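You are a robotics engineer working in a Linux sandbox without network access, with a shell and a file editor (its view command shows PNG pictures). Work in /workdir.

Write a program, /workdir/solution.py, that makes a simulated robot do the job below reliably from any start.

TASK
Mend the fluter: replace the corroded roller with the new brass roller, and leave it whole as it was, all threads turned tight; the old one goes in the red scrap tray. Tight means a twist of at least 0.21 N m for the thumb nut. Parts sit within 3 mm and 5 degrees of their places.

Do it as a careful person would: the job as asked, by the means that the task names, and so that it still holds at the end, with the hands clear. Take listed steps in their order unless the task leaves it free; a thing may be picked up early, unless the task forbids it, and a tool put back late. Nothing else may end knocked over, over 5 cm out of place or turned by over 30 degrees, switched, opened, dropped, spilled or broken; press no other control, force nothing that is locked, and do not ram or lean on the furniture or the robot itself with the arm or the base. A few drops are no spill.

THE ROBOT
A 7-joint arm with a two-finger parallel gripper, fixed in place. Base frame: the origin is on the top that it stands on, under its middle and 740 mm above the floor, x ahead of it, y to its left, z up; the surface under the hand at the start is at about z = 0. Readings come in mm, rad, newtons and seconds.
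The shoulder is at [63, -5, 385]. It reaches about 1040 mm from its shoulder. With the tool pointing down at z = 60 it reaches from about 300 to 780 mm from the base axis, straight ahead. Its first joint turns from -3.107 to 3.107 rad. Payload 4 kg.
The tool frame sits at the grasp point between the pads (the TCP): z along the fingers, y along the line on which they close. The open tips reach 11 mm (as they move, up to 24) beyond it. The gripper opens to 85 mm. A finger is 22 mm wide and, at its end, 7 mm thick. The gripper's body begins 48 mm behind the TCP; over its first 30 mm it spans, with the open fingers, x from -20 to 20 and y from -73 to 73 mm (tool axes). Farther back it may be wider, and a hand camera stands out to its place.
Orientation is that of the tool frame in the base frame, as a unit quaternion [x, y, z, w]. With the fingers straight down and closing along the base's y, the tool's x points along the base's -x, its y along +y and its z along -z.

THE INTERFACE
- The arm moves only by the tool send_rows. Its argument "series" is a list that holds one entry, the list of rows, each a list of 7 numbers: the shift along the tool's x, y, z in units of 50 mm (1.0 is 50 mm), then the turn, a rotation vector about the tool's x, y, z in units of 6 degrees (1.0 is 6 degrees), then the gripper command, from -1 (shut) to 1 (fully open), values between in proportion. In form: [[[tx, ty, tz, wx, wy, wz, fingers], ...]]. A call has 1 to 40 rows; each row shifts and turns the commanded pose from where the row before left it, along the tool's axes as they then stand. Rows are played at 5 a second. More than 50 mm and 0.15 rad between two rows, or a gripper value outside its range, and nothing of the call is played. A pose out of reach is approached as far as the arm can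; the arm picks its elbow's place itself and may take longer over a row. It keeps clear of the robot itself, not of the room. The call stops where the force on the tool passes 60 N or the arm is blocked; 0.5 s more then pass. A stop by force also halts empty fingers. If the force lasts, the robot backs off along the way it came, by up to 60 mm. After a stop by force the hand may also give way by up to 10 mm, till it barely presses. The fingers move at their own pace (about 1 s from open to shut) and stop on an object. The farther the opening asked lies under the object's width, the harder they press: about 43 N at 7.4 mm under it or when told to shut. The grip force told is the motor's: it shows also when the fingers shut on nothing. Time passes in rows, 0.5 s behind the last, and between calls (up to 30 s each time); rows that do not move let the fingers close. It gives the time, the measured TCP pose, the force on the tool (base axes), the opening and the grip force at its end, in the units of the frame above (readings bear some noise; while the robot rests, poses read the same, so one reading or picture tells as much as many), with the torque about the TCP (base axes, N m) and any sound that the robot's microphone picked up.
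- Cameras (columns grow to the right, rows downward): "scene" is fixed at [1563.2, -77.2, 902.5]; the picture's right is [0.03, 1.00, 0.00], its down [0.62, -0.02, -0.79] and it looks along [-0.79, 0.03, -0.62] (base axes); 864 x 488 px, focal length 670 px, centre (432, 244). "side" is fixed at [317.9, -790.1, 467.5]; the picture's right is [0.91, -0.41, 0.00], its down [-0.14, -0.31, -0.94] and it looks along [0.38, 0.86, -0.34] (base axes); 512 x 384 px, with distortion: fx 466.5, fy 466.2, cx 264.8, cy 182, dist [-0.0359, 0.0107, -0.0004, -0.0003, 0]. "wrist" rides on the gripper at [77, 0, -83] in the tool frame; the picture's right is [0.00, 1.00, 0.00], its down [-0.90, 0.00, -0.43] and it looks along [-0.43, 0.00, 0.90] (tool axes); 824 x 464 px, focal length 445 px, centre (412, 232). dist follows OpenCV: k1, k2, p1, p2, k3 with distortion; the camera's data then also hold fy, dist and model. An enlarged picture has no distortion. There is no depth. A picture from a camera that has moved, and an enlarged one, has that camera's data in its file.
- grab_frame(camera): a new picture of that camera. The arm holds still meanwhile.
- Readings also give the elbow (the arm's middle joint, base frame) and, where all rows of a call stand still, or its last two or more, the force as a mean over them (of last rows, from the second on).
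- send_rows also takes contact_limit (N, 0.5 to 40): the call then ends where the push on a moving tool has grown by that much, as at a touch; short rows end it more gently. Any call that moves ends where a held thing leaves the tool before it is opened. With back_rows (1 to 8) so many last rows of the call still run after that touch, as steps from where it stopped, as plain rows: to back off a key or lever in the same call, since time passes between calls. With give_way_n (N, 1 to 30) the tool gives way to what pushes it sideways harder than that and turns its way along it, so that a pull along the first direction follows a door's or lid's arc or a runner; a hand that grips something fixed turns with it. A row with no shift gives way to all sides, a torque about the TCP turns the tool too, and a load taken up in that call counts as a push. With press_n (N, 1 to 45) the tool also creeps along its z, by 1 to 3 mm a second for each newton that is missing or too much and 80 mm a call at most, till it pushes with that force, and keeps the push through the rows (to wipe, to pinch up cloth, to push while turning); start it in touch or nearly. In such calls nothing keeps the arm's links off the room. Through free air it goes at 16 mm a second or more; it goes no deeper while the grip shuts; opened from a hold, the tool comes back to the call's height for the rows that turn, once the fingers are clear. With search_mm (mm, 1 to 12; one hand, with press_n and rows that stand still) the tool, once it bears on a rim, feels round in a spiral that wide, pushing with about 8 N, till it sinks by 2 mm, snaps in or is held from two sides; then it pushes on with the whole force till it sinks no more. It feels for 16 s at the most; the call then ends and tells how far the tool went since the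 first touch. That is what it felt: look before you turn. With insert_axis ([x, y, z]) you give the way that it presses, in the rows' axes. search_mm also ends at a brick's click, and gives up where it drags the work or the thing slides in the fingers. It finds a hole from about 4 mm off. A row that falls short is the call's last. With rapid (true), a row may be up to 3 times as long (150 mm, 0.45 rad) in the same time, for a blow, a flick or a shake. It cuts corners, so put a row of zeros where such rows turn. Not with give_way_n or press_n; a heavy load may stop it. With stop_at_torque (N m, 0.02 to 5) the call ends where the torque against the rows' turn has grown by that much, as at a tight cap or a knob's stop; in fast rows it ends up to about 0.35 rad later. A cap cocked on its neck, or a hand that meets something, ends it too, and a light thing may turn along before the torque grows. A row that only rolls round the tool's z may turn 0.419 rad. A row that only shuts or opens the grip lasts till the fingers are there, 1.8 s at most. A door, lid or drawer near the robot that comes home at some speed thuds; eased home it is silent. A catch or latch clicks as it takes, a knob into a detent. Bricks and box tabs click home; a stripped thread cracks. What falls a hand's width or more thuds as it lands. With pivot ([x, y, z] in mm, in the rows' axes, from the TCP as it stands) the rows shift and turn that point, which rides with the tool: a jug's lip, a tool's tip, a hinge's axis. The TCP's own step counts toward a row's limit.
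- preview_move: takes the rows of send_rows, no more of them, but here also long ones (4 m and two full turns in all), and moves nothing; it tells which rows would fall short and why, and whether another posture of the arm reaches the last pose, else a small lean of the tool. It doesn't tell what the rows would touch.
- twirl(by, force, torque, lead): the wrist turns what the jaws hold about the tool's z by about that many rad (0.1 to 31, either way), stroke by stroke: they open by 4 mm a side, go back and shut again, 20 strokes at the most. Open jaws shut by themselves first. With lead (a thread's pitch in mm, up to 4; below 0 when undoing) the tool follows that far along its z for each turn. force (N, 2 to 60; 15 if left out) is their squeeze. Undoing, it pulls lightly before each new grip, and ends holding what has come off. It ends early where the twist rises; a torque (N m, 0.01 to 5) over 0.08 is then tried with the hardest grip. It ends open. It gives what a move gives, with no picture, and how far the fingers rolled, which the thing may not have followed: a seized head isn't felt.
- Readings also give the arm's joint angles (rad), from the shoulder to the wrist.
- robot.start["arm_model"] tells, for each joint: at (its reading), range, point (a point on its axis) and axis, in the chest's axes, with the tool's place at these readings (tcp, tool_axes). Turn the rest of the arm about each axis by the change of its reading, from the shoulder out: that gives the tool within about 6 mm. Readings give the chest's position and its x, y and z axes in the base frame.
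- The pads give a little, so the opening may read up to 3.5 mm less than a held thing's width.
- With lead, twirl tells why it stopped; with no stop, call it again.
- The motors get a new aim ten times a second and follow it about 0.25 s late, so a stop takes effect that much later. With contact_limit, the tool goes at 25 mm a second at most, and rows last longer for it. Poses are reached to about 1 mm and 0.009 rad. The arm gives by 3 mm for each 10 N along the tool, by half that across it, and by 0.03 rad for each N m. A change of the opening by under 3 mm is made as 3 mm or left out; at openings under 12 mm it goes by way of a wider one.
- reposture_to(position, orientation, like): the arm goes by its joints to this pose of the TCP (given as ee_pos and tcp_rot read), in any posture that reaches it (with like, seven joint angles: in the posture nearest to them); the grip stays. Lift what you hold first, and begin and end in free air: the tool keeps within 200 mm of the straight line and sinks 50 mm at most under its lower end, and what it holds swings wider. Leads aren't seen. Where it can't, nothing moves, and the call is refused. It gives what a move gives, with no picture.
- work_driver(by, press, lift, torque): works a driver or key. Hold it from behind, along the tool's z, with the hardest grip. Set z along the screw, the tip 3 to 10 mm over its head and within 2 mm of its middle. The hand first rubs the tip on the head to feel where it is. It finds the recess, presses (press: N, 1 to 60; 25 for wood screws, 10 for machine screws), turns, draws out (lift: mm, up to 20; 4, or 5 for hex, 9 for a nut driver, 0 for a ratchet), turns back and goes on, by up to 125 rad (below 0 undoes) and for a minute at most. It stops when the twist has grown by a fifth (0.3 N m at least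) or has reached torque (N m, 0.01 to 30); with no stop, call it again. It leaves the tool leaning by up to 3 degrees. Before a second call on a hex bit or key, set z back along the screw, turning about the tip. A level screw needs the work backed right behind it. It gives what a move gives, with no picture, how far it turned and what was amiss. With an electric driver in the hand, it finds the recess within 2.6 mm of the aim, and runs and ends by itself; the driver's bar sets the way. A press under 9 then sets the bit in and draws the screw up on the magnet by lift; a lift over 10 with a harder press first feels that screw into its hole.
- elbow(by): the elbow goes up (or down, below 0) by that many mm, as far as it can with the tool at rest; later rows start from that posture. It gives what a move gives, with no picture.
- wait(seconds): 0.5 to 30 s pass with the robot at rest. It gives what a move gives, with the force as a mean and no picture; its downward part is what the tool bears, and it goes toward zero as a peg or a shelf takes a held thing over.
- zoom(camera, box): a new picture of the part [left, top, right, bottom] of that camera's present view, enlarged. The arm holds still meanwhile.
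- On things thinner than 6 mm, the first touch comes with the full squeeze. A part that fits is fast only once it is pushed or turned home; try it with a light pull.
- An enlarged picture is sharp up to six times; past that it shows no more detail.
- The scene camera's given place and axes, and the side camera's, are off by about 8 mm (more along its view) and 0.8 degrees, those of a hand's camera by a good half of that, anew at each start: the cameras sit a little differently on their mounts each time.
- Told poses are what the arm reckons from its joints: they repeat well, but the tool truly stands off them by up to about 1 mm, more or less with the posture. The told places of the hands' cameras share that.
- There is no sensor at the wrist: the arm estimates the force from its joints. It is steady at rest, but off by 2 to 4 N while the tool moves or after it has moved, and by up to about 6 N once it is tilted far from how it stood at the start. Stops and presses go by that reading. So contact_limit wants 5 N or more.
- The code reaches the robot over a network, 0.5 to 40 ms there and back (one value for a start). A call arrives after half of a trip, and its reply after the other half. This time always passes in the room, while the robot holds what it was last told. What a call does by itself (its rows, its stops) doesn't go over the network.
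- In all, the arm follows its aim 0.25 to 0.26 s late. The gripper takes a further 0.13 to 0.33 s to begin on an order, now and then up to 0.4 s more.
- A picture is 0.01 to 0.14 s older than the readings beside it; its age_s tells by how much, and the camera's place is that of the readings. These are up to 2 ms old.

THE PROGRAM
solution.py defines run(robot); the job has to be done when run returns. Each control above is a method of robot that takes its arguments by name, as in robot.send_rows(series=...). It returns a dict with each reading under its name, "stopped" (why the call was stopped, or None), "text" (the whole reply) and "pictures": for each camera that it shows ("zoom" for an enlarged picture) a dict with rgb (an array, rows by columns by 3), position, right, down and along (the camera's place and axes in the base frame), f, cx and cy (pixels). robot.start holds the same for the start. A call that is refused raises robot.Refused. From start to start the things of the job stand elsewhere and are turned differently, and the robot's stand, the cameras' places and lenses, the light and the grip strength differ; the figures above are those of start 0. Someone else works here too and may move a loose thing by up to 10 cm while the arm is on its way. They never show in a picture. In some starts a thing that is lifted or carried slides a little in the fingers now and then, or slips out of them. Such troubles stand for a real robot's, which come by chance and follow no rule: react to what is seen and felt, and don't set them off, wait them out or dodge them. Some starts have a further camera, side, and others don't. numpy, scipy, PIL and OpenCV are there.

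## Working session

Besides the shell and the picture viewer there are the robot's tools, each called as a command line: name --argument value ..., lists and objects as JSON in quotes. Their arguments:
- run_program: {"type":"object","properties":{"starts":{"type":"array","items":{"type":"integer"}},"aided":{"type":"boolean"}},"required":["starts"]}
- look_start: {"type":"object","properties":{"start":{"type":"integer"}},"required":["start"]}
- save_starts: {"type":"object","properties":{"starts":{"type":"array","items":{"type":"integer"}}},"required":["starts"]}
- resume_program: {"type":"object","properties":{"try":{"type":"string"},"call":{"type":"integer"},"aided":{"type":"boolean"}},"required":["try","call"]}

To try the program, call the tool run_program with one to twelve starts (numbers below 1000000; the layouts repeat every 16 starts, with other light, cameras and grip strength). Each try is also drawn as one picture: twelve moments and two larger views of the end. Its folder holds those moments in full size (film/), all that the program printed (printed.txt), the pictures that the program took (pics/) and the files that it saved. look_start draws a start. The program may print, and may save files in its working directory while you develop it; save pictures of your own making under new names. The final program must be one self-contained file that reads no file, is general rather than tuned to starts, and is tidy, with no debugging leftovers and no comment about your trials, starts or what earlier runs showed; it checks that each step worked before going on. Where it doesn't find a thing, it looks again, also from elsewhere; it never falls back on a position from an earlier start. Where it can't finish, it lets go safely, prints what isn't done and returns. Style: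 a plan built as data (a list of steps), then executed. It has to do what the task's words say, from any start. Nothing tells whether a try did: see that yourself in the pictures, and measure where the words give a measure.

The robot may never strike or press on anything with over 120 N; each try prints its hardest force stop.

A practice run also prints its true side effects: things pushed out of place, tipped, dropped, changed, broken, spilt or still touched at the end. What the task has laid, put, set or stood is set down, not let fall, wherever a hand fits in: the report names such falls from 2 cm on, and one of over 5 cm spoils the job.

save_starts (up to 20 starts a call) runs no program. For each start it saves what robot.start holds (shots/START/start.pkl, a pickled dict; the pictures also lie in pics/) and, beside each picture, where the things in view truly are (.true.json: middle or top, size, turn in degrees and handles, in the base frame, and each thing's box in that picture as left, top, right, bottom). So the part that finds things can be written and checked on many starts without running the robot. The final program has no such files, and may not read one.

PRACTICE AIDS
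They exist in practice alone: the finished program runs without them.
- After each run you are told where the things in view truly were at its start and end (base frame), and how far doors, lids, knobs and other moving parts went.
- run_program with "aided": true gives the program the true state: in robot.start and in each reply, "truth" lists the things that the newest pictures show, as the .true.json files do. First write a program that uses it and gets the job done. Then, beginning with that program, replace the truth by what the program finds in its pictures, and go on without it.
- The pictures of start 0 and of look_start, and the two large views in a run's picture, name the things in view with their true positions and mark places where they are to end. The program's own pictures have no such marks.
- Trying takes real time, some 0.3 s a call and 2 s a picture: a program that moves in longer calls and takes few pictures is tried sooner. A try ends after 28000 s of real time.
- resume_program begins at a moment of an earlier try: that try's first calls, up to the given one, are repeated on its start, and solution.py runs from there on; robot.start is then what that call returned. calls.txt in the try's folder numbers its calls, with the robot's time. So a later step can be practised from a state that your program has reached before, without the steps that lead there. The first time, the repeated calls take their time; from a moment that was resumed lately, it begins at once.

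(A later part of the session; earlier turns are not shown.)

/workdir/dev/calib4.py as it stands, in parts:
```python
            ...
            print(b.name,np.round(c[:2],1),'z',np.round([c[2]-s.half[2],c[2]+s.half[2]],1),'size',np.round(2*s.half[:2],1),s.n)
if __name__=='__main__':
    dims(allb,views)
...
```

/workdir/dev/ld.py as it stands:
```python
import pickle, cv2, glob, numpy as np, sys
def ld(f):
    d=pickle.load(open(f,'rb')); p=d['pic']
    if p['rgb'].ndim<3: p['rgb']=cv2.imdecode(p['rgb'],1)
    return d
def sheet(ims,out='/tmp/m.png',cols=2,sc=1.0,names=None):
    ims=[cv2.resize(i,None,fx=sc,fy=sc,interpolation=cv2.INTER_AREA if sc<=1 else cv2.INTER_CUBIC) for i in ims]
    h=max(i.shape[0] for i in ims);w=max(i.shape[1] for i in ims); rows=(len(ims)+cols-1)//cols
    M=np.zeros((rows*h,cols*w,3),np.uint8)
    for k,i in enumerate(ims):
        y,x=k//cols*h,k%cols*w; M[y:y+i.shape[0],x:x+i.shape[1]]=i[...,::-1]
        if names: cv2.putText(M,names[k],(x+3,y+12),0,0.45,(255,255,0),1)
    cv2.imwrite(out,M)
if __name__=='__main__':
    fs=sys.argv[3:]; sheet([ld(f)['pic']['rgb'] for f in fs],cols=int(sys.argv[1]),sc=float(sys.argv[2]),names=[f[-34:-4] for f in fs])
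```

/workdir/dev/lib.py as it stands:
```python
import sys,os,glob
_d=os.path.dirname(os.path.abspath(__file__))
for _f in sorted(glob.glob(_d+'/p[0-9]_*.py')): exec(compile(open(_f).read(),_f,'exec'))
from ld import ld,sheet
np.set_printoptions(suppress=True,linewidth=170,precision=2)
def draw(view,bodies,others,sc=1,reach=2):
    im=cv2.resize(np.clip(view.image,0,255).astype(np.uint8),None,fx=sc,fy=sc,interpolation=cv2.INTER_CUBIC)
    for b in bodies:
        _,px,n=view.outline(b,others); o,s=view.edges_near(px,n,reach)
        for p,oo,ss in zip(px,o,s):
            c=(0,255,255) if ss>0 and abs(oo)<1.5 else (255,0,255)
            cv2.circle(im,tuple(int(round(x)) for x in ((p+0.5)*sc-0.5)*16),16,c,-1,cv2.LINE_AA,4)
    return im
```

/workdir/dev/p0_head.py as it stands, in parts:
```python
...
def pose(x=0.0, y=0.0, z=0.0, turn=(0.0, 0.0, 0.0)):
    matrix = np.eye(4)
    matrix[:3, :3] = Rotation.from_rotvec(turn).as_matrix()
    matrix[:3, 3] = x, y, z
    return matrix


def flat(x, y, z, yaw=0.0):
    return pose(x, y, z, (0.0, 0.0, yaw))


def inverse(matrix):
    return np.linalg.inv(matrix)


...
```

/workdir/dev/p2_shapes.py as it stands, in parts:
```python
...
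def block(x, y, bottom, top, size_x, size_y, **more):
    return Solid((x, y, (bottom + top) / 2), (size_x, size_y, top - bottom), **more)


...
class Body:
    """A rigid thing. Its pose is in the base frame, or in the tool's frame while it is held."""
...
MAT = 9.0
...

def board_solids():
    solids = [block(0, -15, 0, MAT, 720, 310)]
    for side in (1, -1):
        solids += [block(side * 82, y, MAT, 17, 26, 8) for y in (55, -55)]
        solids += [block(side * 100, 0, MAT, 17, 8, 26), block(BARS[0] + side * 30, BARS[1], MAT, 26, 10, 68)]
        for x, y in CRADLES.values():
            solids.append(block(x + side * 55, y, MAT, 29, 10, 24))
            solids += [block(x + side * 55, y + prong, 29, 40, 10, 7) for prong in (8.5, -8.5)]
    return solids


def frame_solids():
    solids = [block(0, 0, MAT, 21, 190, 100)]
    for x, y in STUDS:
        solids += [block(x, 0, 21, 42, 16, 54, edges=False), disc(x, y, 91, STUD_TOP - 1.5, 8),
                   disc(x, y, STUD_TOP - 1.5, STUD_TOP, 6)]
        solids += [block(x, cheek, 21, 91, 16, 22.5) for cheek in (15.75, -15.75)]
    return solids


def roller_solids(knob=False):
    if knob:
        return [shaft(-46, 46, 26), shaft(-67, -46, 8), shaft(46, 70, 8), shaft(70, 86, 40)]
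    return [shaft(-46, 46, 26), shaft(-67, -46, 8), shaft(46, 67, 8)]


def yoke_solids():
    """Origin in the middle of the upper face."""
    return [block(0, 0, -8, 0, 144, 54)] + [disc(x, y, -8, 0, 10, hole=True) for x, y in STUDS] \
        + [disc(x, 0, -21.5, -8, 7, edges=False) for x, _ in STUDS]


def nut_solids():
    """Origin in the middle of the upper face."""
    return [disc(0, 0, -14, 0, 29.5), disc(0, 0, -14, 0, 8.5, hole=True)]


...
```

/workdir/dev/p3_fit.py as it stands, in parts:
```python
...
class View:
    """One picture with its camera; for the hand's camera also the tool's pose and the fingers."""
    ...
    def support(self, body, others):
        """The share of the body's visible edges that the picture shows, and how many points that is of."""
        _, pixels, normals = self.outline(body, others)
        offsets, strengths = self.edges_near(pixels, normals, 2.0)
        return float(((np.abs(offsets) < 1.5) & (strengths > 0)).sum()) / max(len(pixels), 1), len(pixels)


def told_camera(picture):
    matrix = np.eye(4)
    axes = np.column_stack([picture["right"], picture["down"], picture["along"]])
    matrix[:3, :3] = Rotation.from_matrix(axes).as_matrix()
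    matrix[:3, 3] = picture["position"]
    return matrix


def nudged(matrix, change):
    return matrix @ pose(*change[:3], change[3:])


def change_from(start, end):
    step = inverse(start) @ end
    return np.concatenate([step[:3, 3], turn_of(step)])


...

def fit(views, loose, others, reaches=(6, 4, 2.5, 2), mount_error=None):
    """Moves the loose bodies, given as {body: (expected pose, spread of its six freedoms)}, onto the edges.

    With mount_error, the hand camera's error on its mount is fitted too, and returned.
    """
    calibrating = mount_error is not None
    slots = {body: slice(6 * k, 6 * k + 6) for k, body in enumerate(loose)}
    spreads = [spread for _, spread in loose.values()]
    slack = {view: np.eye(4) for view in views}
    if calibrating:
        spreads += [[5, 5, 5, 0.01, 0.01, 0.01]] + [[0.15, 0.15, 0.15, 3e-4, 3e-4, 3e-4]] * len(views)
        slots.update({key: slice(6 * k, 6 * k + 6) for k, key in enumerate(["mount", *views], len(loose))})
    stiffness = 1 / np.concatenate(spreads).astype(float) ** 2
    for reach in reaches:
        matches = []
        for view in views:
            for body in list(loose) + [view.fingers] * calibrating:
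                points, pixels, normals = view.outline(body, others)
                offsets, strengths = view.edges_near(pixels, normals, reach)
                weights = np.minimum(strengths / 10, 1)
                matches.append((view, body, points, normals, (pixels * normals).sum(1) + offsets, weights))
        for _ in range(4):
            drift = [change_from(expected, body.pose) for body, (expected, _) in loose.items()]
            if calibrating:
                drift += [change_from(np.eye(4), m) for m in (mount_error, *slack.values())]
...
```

```bash
cd /workdir; cat dev/aided_job.py; ls runs/008_start4 runs/009_start0 runs/009_start10 runs/009_start11
```

```text
import pickle
def short(r): return ' | '.join(l for l in r['text'].split('\n') if not l.startswith(('chest','elbow','truth','joints allow')))
def run(robot):
    a=Arm(robot); known={}; N=[0]
    def note(r):
        nuts=[]
        for t in r['truth']:
            if 'centre' in t:
                if t['name']=='thumb nut': nuts.append(t)
                else: known[t['name']]=t
            elif 'top' in t: known['tray']=dict(centre=t['top'],yaw=t['yaw'])
        if nuts: known['nuts']=nuts
    def log(*x): print(round(a.reading['clock'],1),*x,flush=True)
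    def snap(name):
        r=robot.grab_frame(camera='wrist'); note(r); pic=r['pictures']['wrist']; N[0]+=1
        pic=dict(pic); pic['rgb']=cv2.imencode('.png',pic['rgb'])[1]
        pickle.dump(dict(pic=pic,tool=a.pose,width=a.width,truth=r['truth']),open(f'v_{N[0]:02d}_{name}.pkl','wb'))
    def st(tag): log(tag,np.round(inverse(B)@a.pose[:,3],1)[:3],'aim',np.round(inverse(B)@a.aim[:,3],1)[:3],a.reading['ft_force'],a.reading['ft_torque'],a.width,a.reading['gripper_force'],'j7',a.reading['joint angles'][6],(a.reading['stopped'] or '')[:110])
    def loc(t): return np.round(carry(inverse(B),t['centre']),1).tolist(),t['yaw'],t.get('tilt')
    note(robot.start)
    y=known['green yoke']; B=flat(y['centre'][0],y['centre'][1],0,np.radians(y['yaw']))
    side=0 if abs(a.wrist_turn(B))<np.pi/2 else np.pi
    H=lambda u,v,z,yaw=0:B@hand_at(u,v,z,side+yaw)
    a.move(raised(a.aim,max(340-a.aim[2,3],1)))
    a.travel(H(0,0,340),340); snap('survey')
    a.move(B@hand_at(0,0,340,-np.pi/2)); snap('survey')
    a.move(B@hand_at(0,0,220,-np.pi/2)); snap('survey')
    a.move(H(0,0,200)); snap('survey')
    a.grip(44); snap('survey')
    def wind(target):
        a.roll(a.wrist_turn()-target)
    studs=[(55,-17),(-55,17)]; parks=[(45,108),(-45,108)]
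    for (u,v),(pu,pv) in zip(studs,parks):
        a.travel(H(u,v,165),165); snap('nut_on')
        a.feel(H(u,v,123.5),step=4,free=True); st('at nut')
        total=0
        while total<60:
            wind(-2.5)
            a.grip(0); st('grip')
            ok=a.roll(-5.0,-5*1.25/6.283); total+=5; st(f'turned {total} {ok}')
            if total>36:
                z0=a.pose[2,3]; a.play(a.line(raised(a.aim,3),1),False); st('pull')
                if a.pose[2,3]-z0>2: break
                a.play(a.line(raised(a.aim,-3),1),False)
            a.grip(40)
        a.move(raised(a.aim,35),8); a.move(H(u,v,170)); snap('nut_held'); log([loc(t) for t in known['nuts']])
        a.travel(H(pu,pv,50),165); snap('nut_park')
        a.feel(H(pu,pv,25),step=1); st('parked'); a.grip(44)
        a.move(H(pu,pv,90),15); snap('nut_parked'); log([loc(t) for t in known['nuts']])
    def pick(name,dz,op,off=0,clear=165):
        t=known[name]; p=carry(inverse(B),t['centre'])
        a.opening=op; a.travel(H(p[0]+off,p[1],p[2]+dz+65),165); snap('pre_'+name.split()[0])
        t=known[name]; p=carry(inverse(B),t['centre']); yw=wrap(2*(np.radians(t['yaw'])-yaw_of(B)))/2
        if name=='top roller' and p[0]>-100: p[:2]=9.5,0
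        a.move(H(p[0]+off,p[1],p[2]+dz+25,yw),20)
        a.feel(H(p[0]+off,p[1],p[2]+dz,yw),step=3,free=True); a.grip(0); st('gripped '+name); snap('grip_'+name.split()[0])
        a.move(raised(a.aim,20),3,False); a.move(raised(a.aim,max(1,clear-a.aim[2,3])),10); st('lifted'); snap('held_'+name.split()[0]); log(loc(known[name]))
    def place(name,u,v,z,hover,op,yw=0):
        a.travel(H(u,v,hover,yw),165); snap('over_'+name.split()[0]); st('hover'); log(loc(known[name]))
        a.feel(H(u,v,z-6,yw),step=1.5); st('placed '+name); a.grip(op)
        a.move(raised(a.aim,65),12); snap('after_'+name.split()[0]); log(loc(known[name]))
    pick('green yoke',19,70); place('green yoke',-225,-5,42,60,70)
    pick('top roller',13,44,-9.5); place('top roller',-225,95,46,72,44)
    pick('corroded roller',13,44)
    t=known['tray']; p=carry(inverse(B),t['centre']); a.travel(H(p[0],p[1],165),165); snap('tray')
    t=known['tray']; p=carry(inverse(B),t['centre']); yw=wrap(2*(np.radians(t['yaw'])-yaw_of(B)))/2
    place('corroded roller',p[0],p[1],39,70,34,yw)
    pick('new brass roller',13,44); place('new brass roller',0,0,59,124,44)
    pick('top roller',13,44,-9.5); place('top roller',0,0,85,130,44)
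    pick('green yoke',19,70); place('green yoke',0,0,107,135,70)
    for (u,v),(pu,pv) in zip(studs,parks):
        a.opening=44; a.travel(H(pu,pv,90),165); snap('pre_nut')
        p=min((carry(inverse(B),t['centre']) for t in known['nuts']),key=lambda p:np.hypot(p[0]-pu,p[1]-pv))
        a.move(H(p[0],p[1],55),20); a.feel(H(p[0],p[1],34),step=3,free=True); a.grip(0); st('gripped nut')
        a.travel(H(u,v,165),165); snap('over_nut'); log([loc(t) for t in known['nuts']])
        wind(2.5)
        a.feel(flat(*H(u,v,140)[:3,3],yaw_of(a.aim))@FINGERS_DOWN,step=2,free=True); st('above')
        a.feel(raised(a.aim,-16),step=1); st('on stud')
        a.play(a.line(raised(a.aim,-1.0),1),False); st('pressed')
        total=0
        while total<34:
            ok=a.roll(5.0,5*1.25/6.283,stop_at_torque=0.25); total+=5; st(f'turned {total} {ok}')
            a.grip(40); wind(2.5)
            if total in (5,10,35): snap('screwing'); log([loc(t) for t in known['nuts']])
            if total<34: a.grip(26)
        for k in range(3):
            r=robot.twirl(by=15,force=15,lead=1.25,torque=0.32); log(short(r)); a.adopt(r)
            if r['stopped']: break
        a.opening=44
        a.move(raised(a.aim,45),10); a.move(H(u,v,170)); snap('nut_done'); log([loc(t) for t in known['nuts']])
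    a.move(H(0,0,250)); snap('end')
runs/008_start4:
calls.txt
film
film.png
pics
printed.txt
solution.py
v_all.pkl
v_all.png
v_frame.pkl
v_frame.png
v_frame2.pkl
v_frame2.png
v_frame2_z.pkl
v_frame2_z.png
v_frame3.pkl
v_frame3.png
v_frame3_z.pkl
v_frame3_z.png
v_frame4.pkl
v_frame4.png
v_frame4_z.pkl
v_frame4_z.png
v_frame5.pkl
v_frame5.png
v_frame5_z.pkl
v_frame5_z.png
v_frame6.pkl
v_frame6.png
v_frame6_z.pkl
v_frame6_z.png
v_frame_z.pkl
v_frame_z.png
v_new.pkl
v_new.png
v_new2.pkl
v_new2.png
v_new2_z.pkl
v_new2_z.png
v_new3.pkl
v_new3.png
v_new3_z.pkl
v_new3_z.png
v_new_z.pkl
v_new_z.png
v_nut_held.pkl
v_nut_held.png
v_nut_held_z.pkl
v_nut_held_z.png
v_old_held.pkl
v_old_held.png
v_old_in.pkl
v_old_in.png
v_old_in2.pkl
v_old_in2.png
v_old_in2_z.pkl
v_old_in2_z.png
v_old_in_z.pkl
v_old_in_z.png
v_old_pre.pkl
v_old_pre.png
v_top_held.pkl
v_top_held.png
v_top_held_sc.pkl
v_top_held_sc.png
v_top_in.pkl
v_top_in.png
v_top_in2.pkl
v_top_in2.png
v_top_in2_z.pkl
v_top_in2_z.png
v_top_in3.pkl
v_top_in3.png
v_top_in3_z.pkl
v_top_in3_z.png
v_top_in_z.pkl
v_top_in_z.png
v_top_over.pkl
v_top_over.png
v_top_pre.pkl
v_top_pre.png
v_top_rest.pkl
v_top_rest.png
v_top_rest2.pkl
v_top_rest2.png
v_top_rest2_z.pkl
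v_top_rest2_z.png
v_top_rest_z.pkl
v_top_rest_z.png
v_tray.pkl
v_tray.png
v_tray_z.pkl
v_tray_z.png
v_yoke_held.pkl
v_yoke_held.png
v_yoke_held_sc.pkl
v_yoke_held_sc.png
v_yoke_held_sd.pkl
v_yoke_held_sd.png
v_yoke_pre.pkl
v_yoke_pre.png
v_yoke_rest.pkl
v_yoke_rest.png
v_yoke_rest_z.pkl
v_yoke_rest_z.png

runs/009_start0:
calls.txt
film
film.png
pics
printed.txt
solution.py
v_01_survey.pkl
v_02_survey.pkl
v_03_survey.pkl
v_04_survey.pkl
v_05_survey.pkl
v_06_nut_on.pkl
v_07_nut_held.pkl
v_08_nut_park.pkl
v_09_nut_parked.pkl
v_10_nut_on.pkl
v_11_nut_held.pkl
v_12_nut_park.pkl
v_13_nut_parked.pkl
v_14_pre_green.pkl
v_15_grip_green.pkl
v_16_held_green.pkl
v_17_over_green.pkl
v_18_after_green.pkl
v_19_pre_top.pkl
v_20_grip_top.pkl
v_21_held_top.pkl
v_22_over_top.pkl
v_23_after_top.pkl
v_24_pre_corroded.pkl
v_25_grip_corroded.pkl
v_26_held_corroded.pkl
v_27_tray.pkl
v_28_over_corroded.pkl
v_29_after_corroded.pkl
v_30_pre_new.pkl
v_31_grip_new.pkl
v_32_held_new.pkl
v_33_over_new.pkl
v_34_after_new.pkl
v_35_pre_top.pkl
v_36_grip_top.pkl
v_37_held_top.pkl
v_38_over_top.pkl
v_39_after_top.pkl
v_40_pre_green.pkl
v_41_grip_green.pkl
v_42_held_green.pkl
v_43_over_green.pkl
v_44_after_green.pkl
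v_45_pre_nut.pkl
v_46_over_nut.pkl
v_47_screwing.pkl
v_48_screwing.pkl
v_49_screwing.pkl
v_50_nut_done.pkl
v_51_pre_nut.pkl
v_52_over_nut.pkl
v_53_screwing.pkl
v_54_screwing.pkl
v_55_screwing.pkl
v_56_nut_done.pkl
v_57_end.pkl

runs/009_start10:
calls.txt
film
film.png
pics
printed.txt
solution.py
v_01_survey.pkl
v_02_survey.pkl
v_03_survey.pkl
v_04_survey.pkl
v_05_survey.pkl
v_06_nut_on.pkl
v_07_nut_held.pkl
v_08_nut_park.pkl
v_09_nut_parked.pkl
v_10_nut_on.pkl
v_11_nut_held.pkl
v_12_nut_park.pkl
v_13_nut_parked.pkl
v_14_pre_green.pkl
v_15_grip_green.pkl
v_16_held_green.pkl
v_17_over_green.pkl
v_18_after_green.pkl
v_19_pre_top.pkl
v_20_grip_top.pkl
v_21_held_top.pkl
v_22_over_top.pkl
v_23_after_top.pkl
v_24_pre_corroded.pkl
v_25_grip_corroded.pkl
v_26_held_corroded.pkl
v_27_tray.pkl
v_28_over_corroded.pkl
v_29_after_corroded.pkl
v_30_pre_new.pkl
v_31_grip_new.pkl
v_32_held_new.pkl
v_33_over_new.pkl
v_34_after_new.pkl
v_35_pre_top.pkl
v_36_grip_top.pkl
v_37_held_top.pkl
v_38_over_top.pkl
v_39_after_top.pkl
v_40_pre_green.pkl
v_41_grip_green.pkl

runs/009_start11:
calls.txt
film
film.png
pics
printed.txt
solution.py
v_01_survey.pkl
v_02_survey.pkl
v_03_survey.pkl
v_04_survey.pkl
v_05_survey.pkl
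v_06_nut_on.pkl
v_07_nut_held.pkl
v_08_nut_park.pkl
v_09_nut_parked.pkl
v_10_nut_on.pkl
v_11_nut_held.pkl
v_12_nut_park.pkl
v_13_nut_parked.pkl
v_14_pre_green.pkl
v_15_grip_green.pkl
v_16_held_green.pkl
v_17_over_green.pkl
v_18_after_green.pkl
v_19_pre_top.pkl
v_20_grip_top.pkl
v_21_held_top.pkl
v_22_over_top.pkl
v_23_after_top.pkl
v_24_pre_corroded.pkl
v_25_grip_corroded.pkl
v_26_held_corroded.pkl
```

```bash
cd /workdir; python3 dev/ld.py 2 1.0 runs/009_start0/v_01_survey.pkl runs/009_start0/v_02_survey.pkl runs/009_start0/v_03_survey.pkl runs/009_start0/v_04_survey.pkl runs/009_start0/v_05_survey.pkl runs/009_start0/v_06_nut_on.pkl; cp /tmp/m.png /tmp/a.png; python3 dev/ld.py 2 1.0 runs/009_start0/v_14*.pkl runs/009_start0/v_16*.pkl runs/009_start0/v_33*.pkl runs/009_start0/v_38*.pkl runs/009_start0/v_43*.pkl runs/009_start0/v_46*.pkl; cp /tmp/m.png /tmp/b.png
```

```text
(no output)
```

View /tmp/a.png

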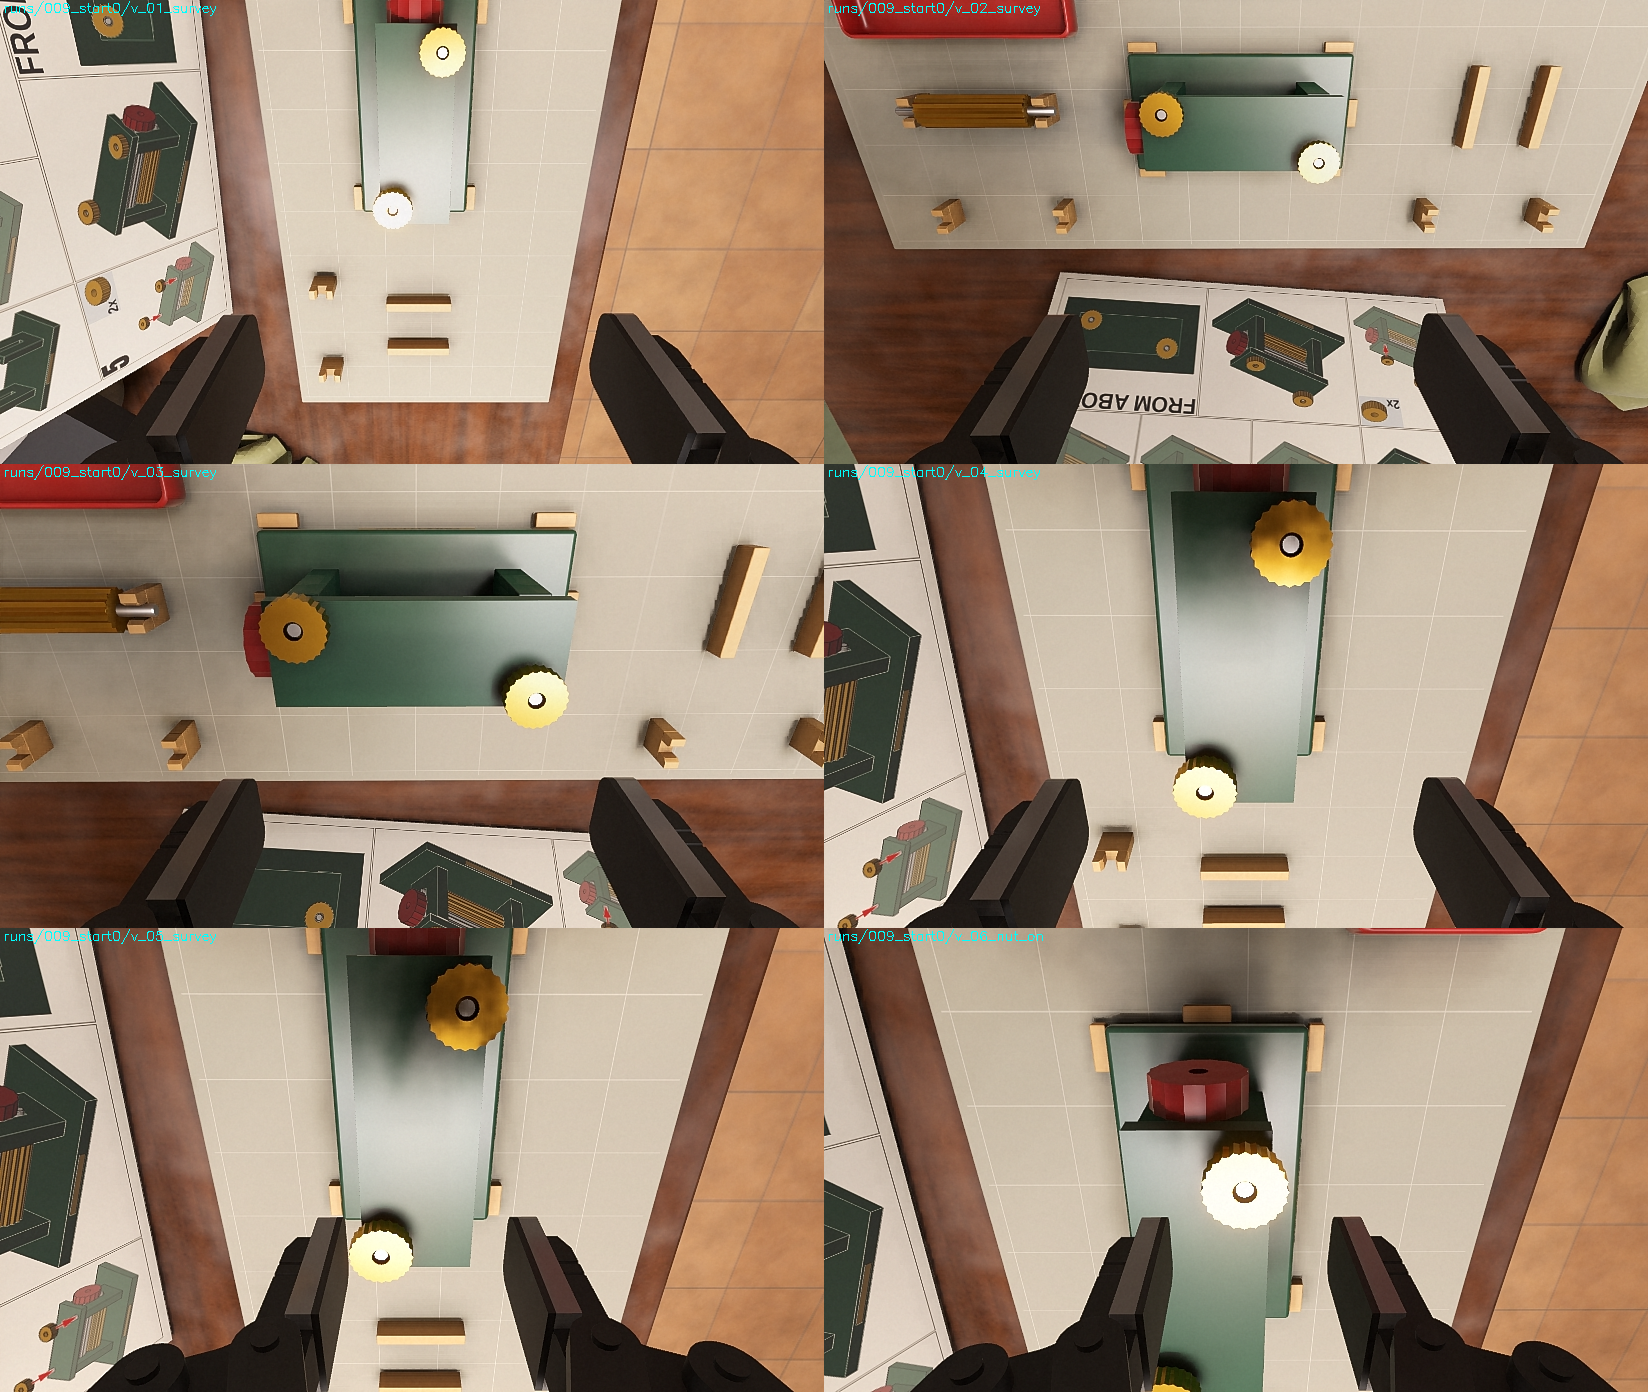

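View /tmp/b.png

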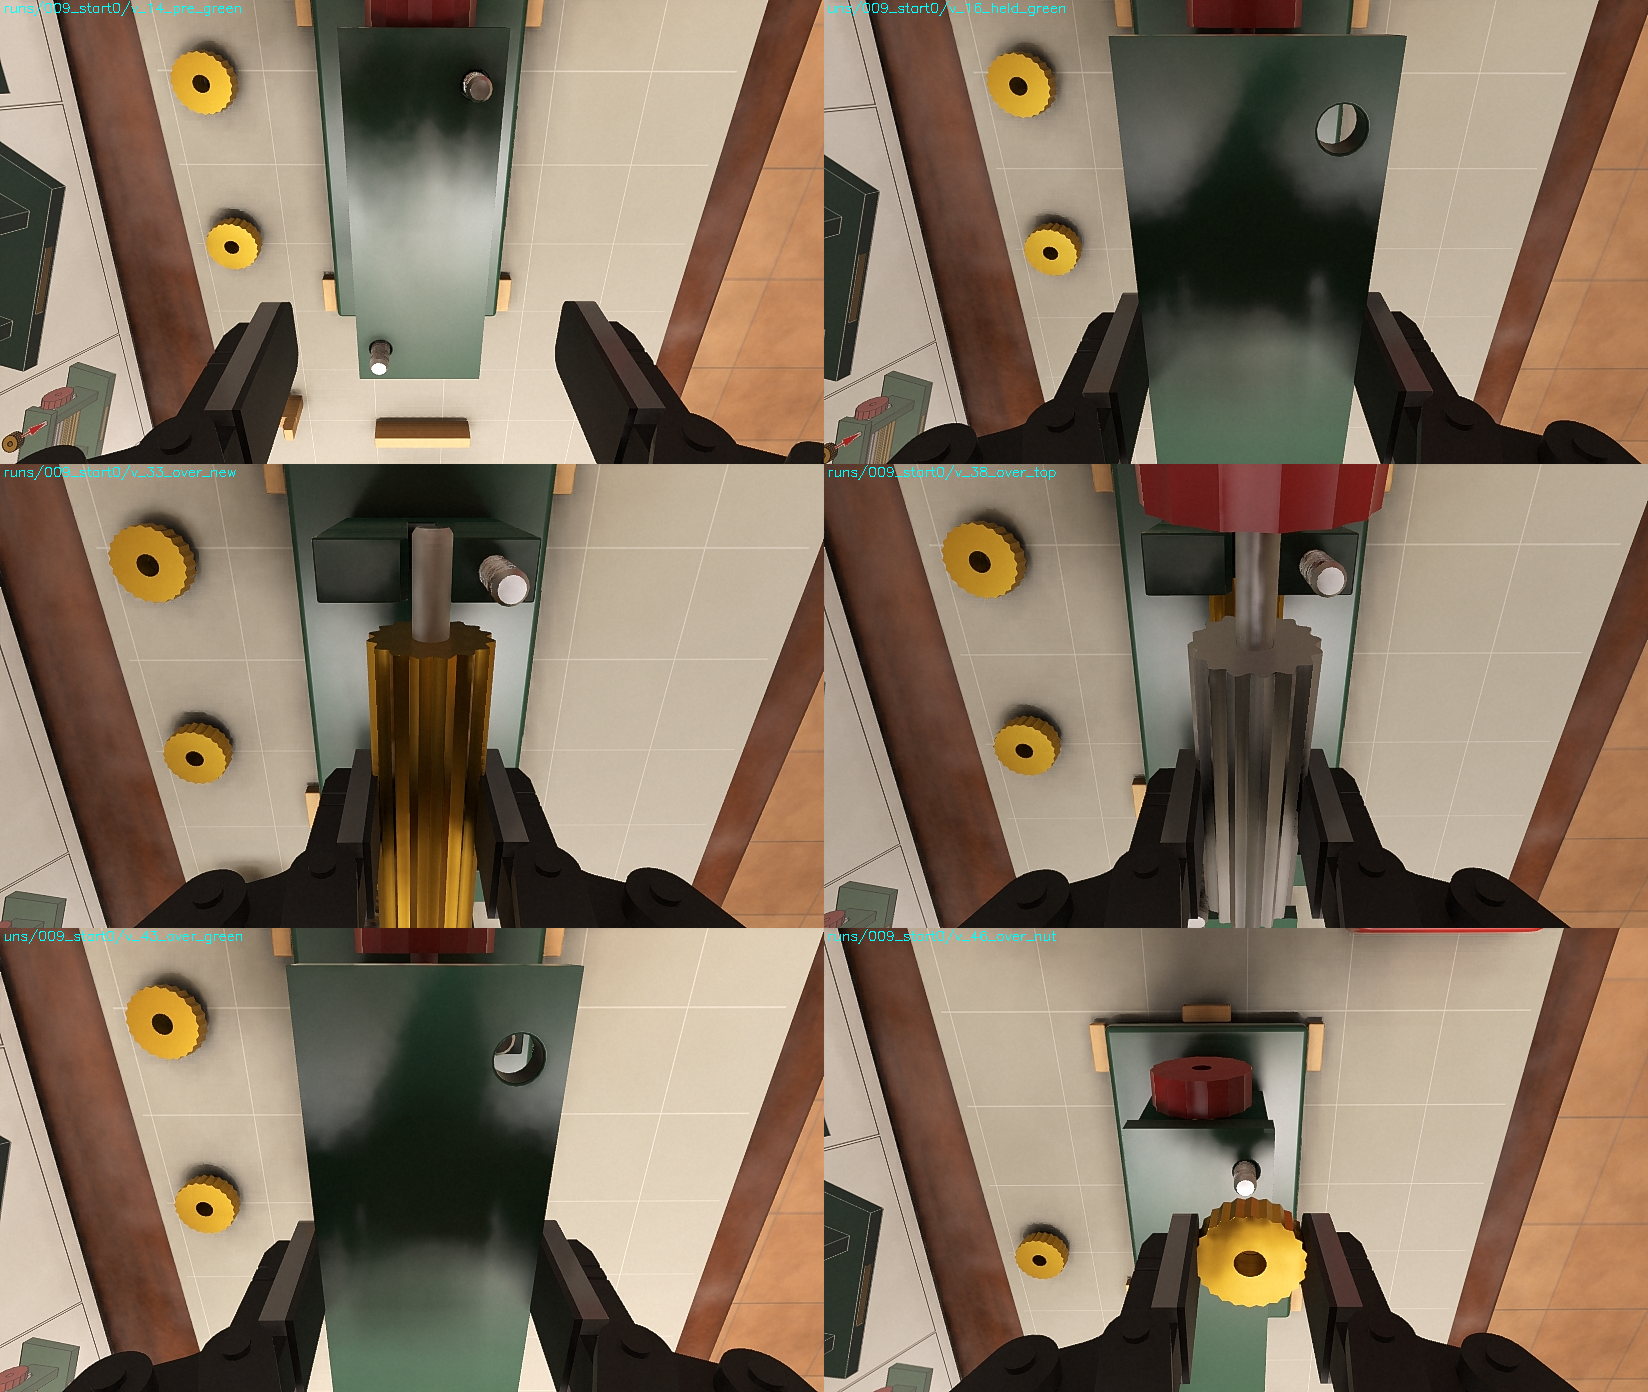

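```bash
cd /workdir; python3 - <<'E'
import pickle,sys
sys.path.insert(0,'dev')
from ld import ld
d=ld('runs/009_start0/v_02_survey.pkl')
for t in d['truth']: print(t)
print({k:v for k,v in d['pic'].items() if k!='rgb'})
E
cat shots/0/pics/*scene*.true.json | head -60; ls shots/0/pics
```

```text
{'name': 'new brass roller', 'centre': [722.0, 49.0, 33.0], 'size': [134.0, 26.0, 26.0], 'yaw': 45.0, 'tilt': 12, 'foot_top_z': [18.0, 48.0]}
{'name': 'top roller', 'centre': [565.0, -99.0, 72.0], 'size': [153.0, 40.0, 40.0], 'yaw': 45.0, 'tilt': 11, 'foot_top_z': [48.0, 95.0]}
{'name': 'green yoke', 'centre': [559.0, -106.0, 88.0], 'size': [144.0, 54.0, 22.0], 'yaw': 45.0, 'tilt': 0, 'foot_top_z': [78.0, 99.0]}
{'name': 'thumb nut', 'centre': [508.0, -133.0, 106.0], 'size': [30.0, 30.0, 14.0], 'yaw': 45.0, 'tilt': 0, 'foot_top_z': [99.0, 113.0]}
{'name': 'thumb nut', 'centre': [610.0, -79.0, 106.0], 'size': [30.0, 30.0, 14.0], 'yaw': 45.0, 'tilt': 0, 'foot_top_z': [99.0, 113.0]}
{'name': 'corroded roller', 'centre': [558.0, -106.0, 46.0], 'size': [134.0, 26.0, 26.0], 'yaw': 45.0, 'tilt': 12, 'foot_top_z': [31.0, 62.0]}
{'name': 'red scrap tray', 'top': [792.0, -21.0, 13.0], 'size': [172.0, 76.0], 'yaw': 45.0}
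{'name': 'fluter frame', 'centre': [559.0, -106.0, 60.0], 'size': [190.0, 100.0, 102.0], 'yaw': 45.0, 'tilt': 0, 'foot_top_z': [9.0, 111.0]}
{'name': 'fluter work board', 'centre': [569.0, -117.0, 20.0], 'size': [720.0, 310.0, 40.0], 'yaw': 45.0, 'tilt': 0, 'foot_top_z': [0.0, 40.0]}
{'name': 'fluter leaflet', 'centre': [353.0, 88.0, 133.0], 'size': [420.0, 193.0, 265.0], 'yaw': 40.0, 'tilt': 0, 'foot_top_z': [0.0, 265.0]}
{'name': 'red scrap tray', 'centre': [792.0, -21.0, 22.0], 'size': [180.0, 85.0, 26.0], 'yaw': 45.0, 'tilt': 0, 'foot_top_z': [9.0, 35.0]}
{'position': array([ 614.2, -160.5,  422.6]), 'right': array([-0.7076, -0.7067, -0.0027]), 'down': array([-0.6393,  0.6384,  0.4287]), 'along': array([-0.3013,  0.305 , -0.9035]), 'f': 445.1, 'cx': 412.0, 'cy': 232.0, 'age_s': 0.03}
{"time_s": 0.0, "things": [{"name": "new brass roller", "centre": [722.0, 49.0, 33.0], "size": [134.0, 26.0, 26.0], "yaw": 45.0, "tilt": 12, "foot_top_z": [18.0, 48.0], "box": [471, 307, 531, 347]}, {"name": "top roller", "centre": [565.0, -99.0, 72.0], "size": [153.0, 40.0, 40.0], "yaw": 45.0, "tilt": 11, "foot_top_z": [48.0, 95.0], "box": [393, 248, 453, 283]}, {"name": "green yoke", "centre": [559.0, -106.0, 88.0], "size": [144.0, 54.0, 22.0], "yaw": 45.0, "tilt": 0, "foot_top_z": [78.0, 99.0], "box": [378, 226, 450, 271]}, {"name": "thumb nut", "centre": [508.0, -133.0, 106.0], "size": [30.0, 30.0, 14.0], "yaw": 45.0, "tilt": 0, "foot_top_z": [99.0, 113.0], "box": [392, 218, 407, 231]}, {"name": "thumb nut", "centre": [610.0, -79.0, 106.0], "size": [30.0, 30.0, 14.0], "yaw": 45.0, "tilt": 0, "foot_top_z": [99.0, 113.0], "box": [419, 250, 436, 264]}, {"name": "corroded roller", "centre": [558.0, -106.0, 46.0], "size": [134.0, 26.0, 26.0], "yaw": 45.0, "tilt": 12, "foot_top_z": [31.0,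 62.0], "box": [393, 252, 421, 277]}, {"name": "red scrap tray", "top": [792.0, -21.0, 13.0], "size": [172.0, 76.0], "yaw": 45.0}, {"name": "fluter leaflet", "centre": [353.0, 88.0, 133.0], "size": [420.0, 193.0, 265.0], "yaw": 40.0, "tilt": 0, "foot_top_z": [0.0, 265.0], "box": [408, 74, 608, 283]}]}000_scene.json
000_scene.png
000_scene.true.json
000_side.json
000_side.png
000_side.true.json
000_wrist.json
000_wrist.png
000_wrist.true.json
```

```bash
cd /workdir/dev; python3 - <<'E'
s=open('p3_fit.py').read()
s=s.replace("def fit(views, loose, others, reaches=(6, 4, 2.5, 2), mount_error=None):","def fit(views, loose, others, reaches=(6, 4, 2.5, 2), mount_error=None, fingers=False):")
s=s.replace("[view.fingers] * calibrating:","[view.fingers] * fingers:")
open('p3_fit.py','w').write(s)
E
cat > cal9.py <<'E'
from lib import *
import sys
def load(run):
    fs=sorted(glob.glob(f'/workdir/runs/{run}/v_*.pkl')); ds=[ld(f) for f in fs]
    for f,d in zip(fs,ds): d['name']=os.path.basename(f)[2:-4]
    mount=nudged(np.eye(4),np.mean([change_from(np.eye(4),inverse(d['tool'])@told_camera(d['pic'])) for d in ds],0))
    return ds,mount
def truthB(ds):
    t=[t for d in ds for t in d['truth'] if t['name']=='fluter frame'][0]
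    return flat(t['centre'][0],t['centre'][1],0,np.radians(t['yaw']))
def assembled(B):
    def mk(name,solids,p): b=Body(name,solids); b.pose=B@p; return b
    return [mk('board',board_solids(),pose()),mk('frame',frame_solids(),pose()),mk('yoke',yoke_solids(),pose(0,0,99)),
      mk('n1',nut_solids(),pose(55,-17,113)),mk('n2',nut_solids(),pose(-55,17,113)),mk('top',roller_solids(True),pose(0,0,72)),mk('old',roller_solids(),pose(0,0,46)),mk('new',roller_solids(),pose(225,-6,33))]
if __name__=='__main__':
  for run in sys.argv[1:]:
    ds,mount=load(run); B=truthB(ds); allb=assembled(B)
    print(run,'mount',change_from(np.eye(4),mount))
    print(np.array([change_from(mount,inverse(d['tool'])@told_camera(d['pic']))*[1,1,1,1e3,1e3,1e3] for d in ds]).std(0))
    views=[View(d['pic'],mount,d['width']) for d in ds[:6]]
    loose={b:(b.pose.copy(),[2,2,.1,1e-4,1e-4,.01]) for b in allb[:5]}
    E=fit(views,loose,allb,(16,12,8,6,4,3,2.5,2),np.eye(4))
    print('E',change_from(np.eye(4),E)*[1,1,1,1e3,1e3,1e3])
    for b in allb[:5]: print(b.name,change_from(B,b.pose)*[1,1,1,57.3,57.3,57.3])
    sheet([draw(v,allb+[v.fingers],allb) for v in views],out=f'/tmp/{run}.png')
E
python3 cal9.py 009_start0 009_start10 009_start11
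```

```text
009_start0 mount [ 76.96   0.52 -82.38  -0.35  -0.35   1.54]
[0.22 0.29 0.19 1.   0.81 1.  ]
E [-4.23  0.85  1.92 -2.99  3.96  3.21]
board [-0.27  0.27 -0.13  0.   -0.    0.03]
frame [-0.06  0.09  0.05  0.    0.    0.04]
yoke [ 0.49  0.07 99.05  0.    0.    0.1 ]
n1 [ 55.39 -17.01 113.01  -0.     0.     0.  ]
n2 [-55.35  17.19 113.02   0.    -0.     0.  ]
009_start10 mount [ 77.02  -0.45 -82.45  -0.35  -0.35   1.54]
[0.18 0.19 0.16 0.88 0.84 0.82]
E [-1.3   0.69 -7.48  3.29  3.2  -2.98]
board [ 0.12 -0.56 -0.11 -0.   -0.    0.11]
frame [ 0.32 -0.62  0.01  0.   -0.    0.07]
yoke [ 0.45 -0.44 99.1   0.   -0.    0.05]
n1 [ 55.6  -17.42 113.01   0.     0.    -0.  ]
n2 [-54.8   16.54 112.99   0.    -0.    -0.  ]
009_start11 mount [ 76.35   0.04 -82.49  -0.35  -0.35   1.54]
[0.18 0.21 0.11 0.93 0.73 1.01]
E [ -2.78  -1.23   4.66  -0.6  -11.4    6.83]
board [-0.75  0.31 -0.14 -0.    0.    0.13]
frame [-0.73  0.21  0.03  0.   -0.    0.15]
yoke [-0.21  0.26 99.07  0.    0.    0.17]
n1 [ 54.91 -16.67 113.02  -0.     0.     0.  ]
n2 [-55.74  17.28 113.02   0.     0.     0.  ]
```

View /tmp/009_start0.png

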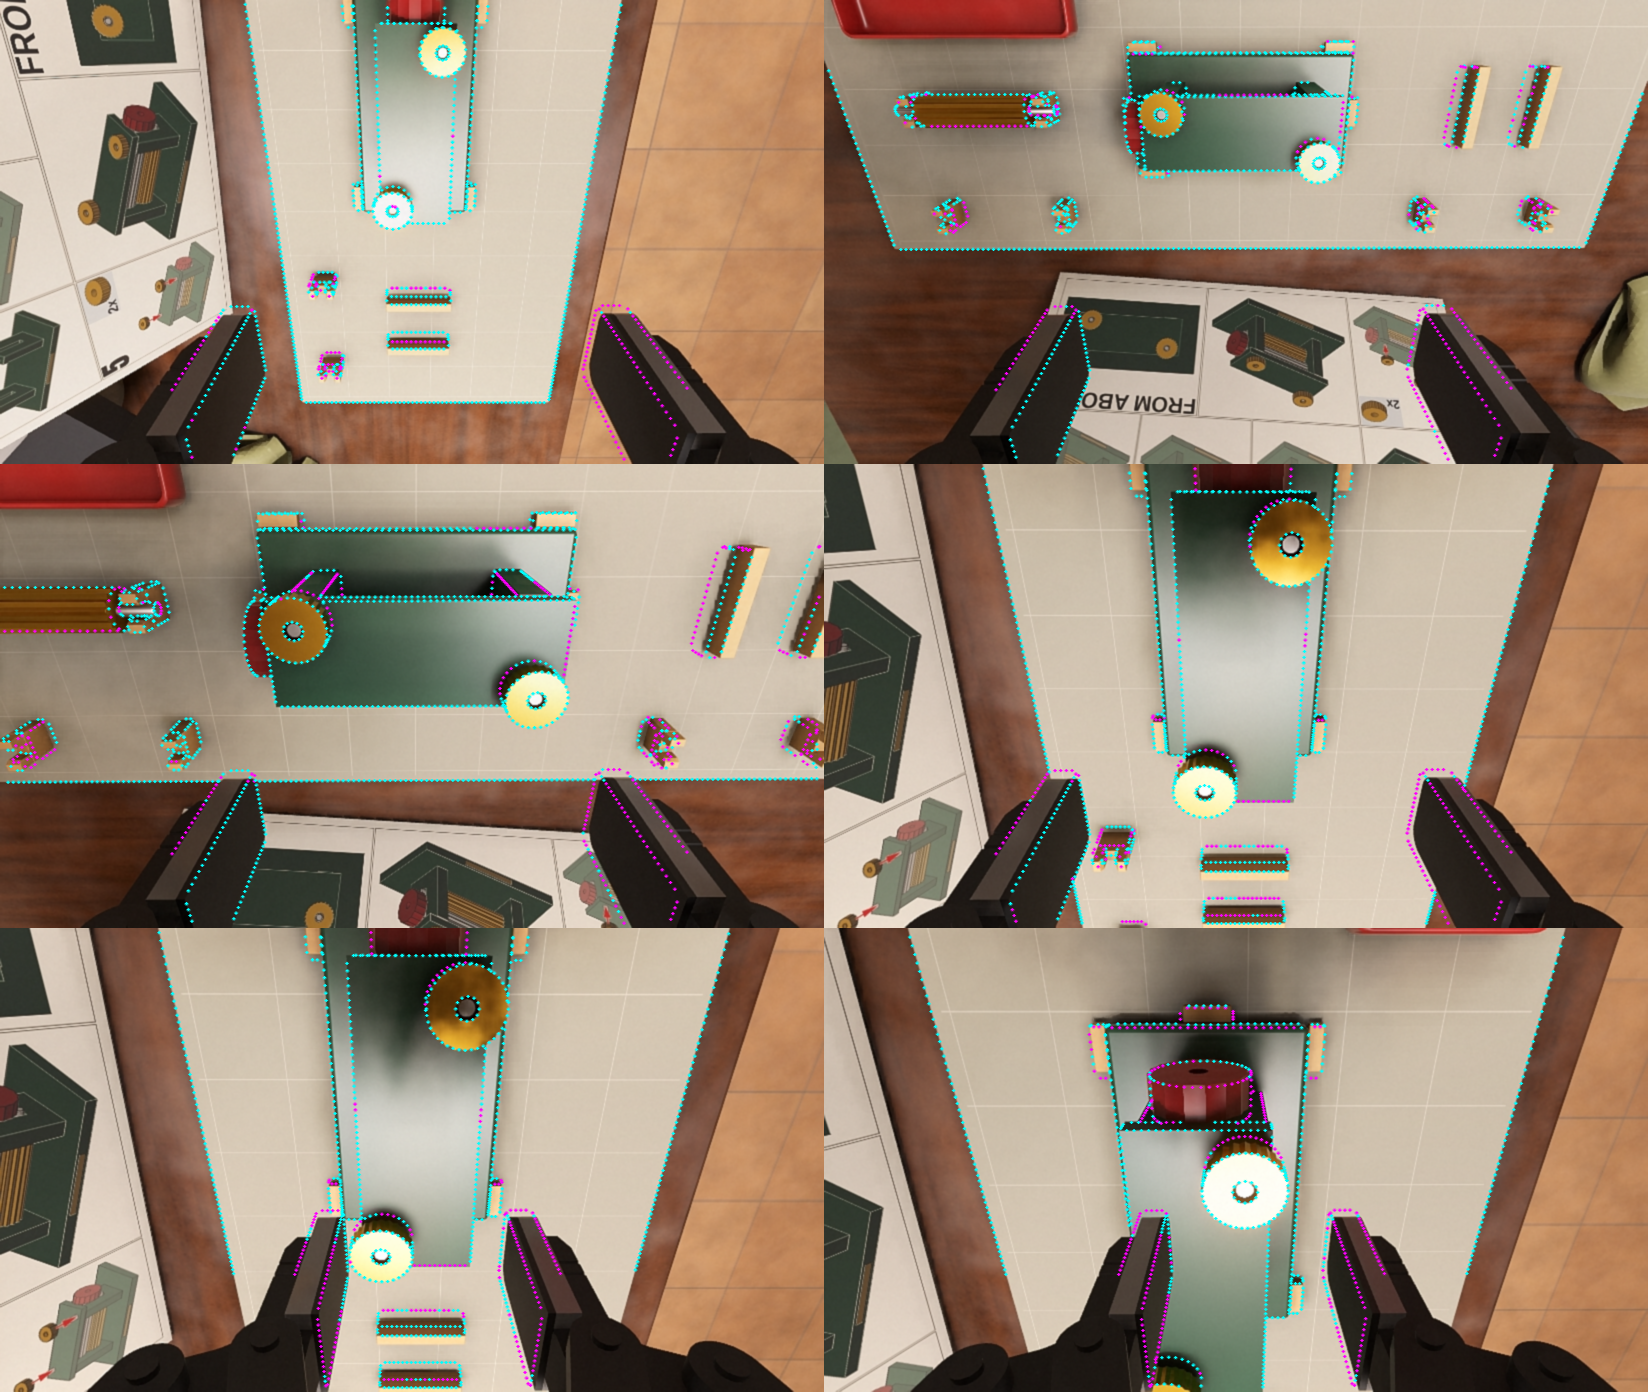

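```bash
cd /workdir/dev; python3 - <<'E'
s=open('p2_shapes.py').read()
a=s.index('def board_solids'); b=s.index('def frame_solids')
s=s[:a]+'''def board_solids():
    solids = [block(0, -15, 0, MAT, 720, 310)]
    for side in (1, -1):
        solids += [block(side * 82.5, y, MAT, 15, 24, 8) for y in (55, -55)] + [block(side * 100, 0, MAT, 15, 8, 24)]
    return solids


def cradle_solids():
    solids = [block(x, 0, MAT, 29, 10, 24) for x in (55, -55)]
    return solids + [block(x, y, 29, 40, 10, 7) for x in (55, -55) for y in (8.5, -8.5)]


def bars_solids():
    return [block(x, 0, MAT, 26, 10, 68) for x in (30, -30)]


'''+s[b:]
open('p2_shapes.py','w').write(s)
s=open('cal9.py').read()
s=s.replace("mk('new',roller_solids(),pose(225,-6,33))]","mk('new',roller_solids(),pose(225,-6,33)),mk('c_new',cradle_solids(),pose(225,-6)),mk('c_left',cradle_solids(),pose(-230,95)),mk('c_right',cradle_solids(),pose(228,95)),mk('bars',bars_solids(),pose(-230,-5))]")
s=s.replace("    for b in allb[:5]: print","    for b in allb[8:]:\n        best=max(((sum(np.prod(v.support(setp(b,p),allb)) for v in views),k,p) for k,p in enumerate([b.pose@pose(x,y) for x in range(-12,13,2) for y in range(-6,7,2)])))\n        b.pose=best[2]; fit(views,{b:(b.pose.copy(),[2,2,.01,1e-4,1e-4,.01])},allb,(3,2))\n    for b in allb[:5]+allb[8:]: print")
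s=s.replace("if __name__","def setp(b,p): b.pose=p; return b\nif __name__")
open('cal9.py','w').write(s)
E
time python3 cal9.py 009_start0 009_start10 009_start11
```

```text
009_start0 mount [ 76.96   0.52 -82.38  -0.35  -0.35   1.54]
[0.22 0.29 0.19 1.   0.81 1.  ]
E [-4.22  0.9   1.95 -2.89  3.81  3.23]
board [ 0.09  0.29 -0.14  0.    0.    0.02]
frame [1.66 0.14 0.04 0.   0.   0.03]
yoke [ 0.47  0.09 99.06  0.    0.    0.1 ]
n1 [ 55.37 -16.99 113.02  -0.     0.     0.  ]
n2 [-55.37  17.22 113.02   0.    -0.    -0.  ]
c_new [224.78  -4.89  -0.    -0.    -0.    -0.09]
c_left [-234.83   95.15    0.      0.     -0.      0.36]
c_right [225.32  95.2    0.     0.    -0.    -0.73]
bars [-234.6    -4.86   -0.      0.     -0.     -0.08]
009_start10 mount [ 77.02  -0.45 -82.45  -0.35  -0.35   1.54]
[0.18 0.19 0.16 0.88 0.84 0.82]
E [-1.13  0.61 -7.47  3.22  2.67 -4.21]
board [ 0.73 -0.75 -0.08 -0.   -0.    0.17]
frame [ 0.36 -0.7   0.    0.   -0.    0.12]
yoke [ 0.4  -0.47 99.08  0.   -0.    0.12]
n1 [ 55.57 -17.38 113.01  -0.     0.    -0.  ]
n2 [-54.87  16.46 112.98   0.    -0.    -0.  ]
c_new [224.94  -5.33   0.     0.    -0.    -0.1 ]
c_left [-233.92   93.28    0.      0.      0.      0.56]
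c_right [225.65  95.07   0.     0.    -0.    -0.32]
bars [-233.72   -6.6    -0.     -0.     -0.     -0.21]
009_start11 mount [ 76.35   0.04 -82.49  -0.35  -0.35   1.54]
[0.18 0.21 0.11 0.93 0.73 1.01]
E [ -2.82  -1.23   4.69  -0.51 -11.08   6.69]
board [-0.86  0.22 -0.14  0.    0.    0.13]
frame [-0.73  0.17  0.03  0.   -0.    0.16]
yoke [-0.22  0.23 99.07  0.    0.    0.18]
n1 [ 54.9  -16.68 113.02  -0.     0.     0.  ]
n2 [-55.73  17.24 113.01   0.     0.     0.  ]
c_new [223.91  -4.32  -0.     0.    -0.     0.06]
c_left [-235.54   94.65   -0.      0.      0.      0.5 ]
c_right [223.69  95.41   0.     0.    -0.    -0.45]
bars [-235.17   -5.22   -0.      0.      0.     -0.06]
real	0m18.355s
user	0m21.130s
sys	0m0.100s
```

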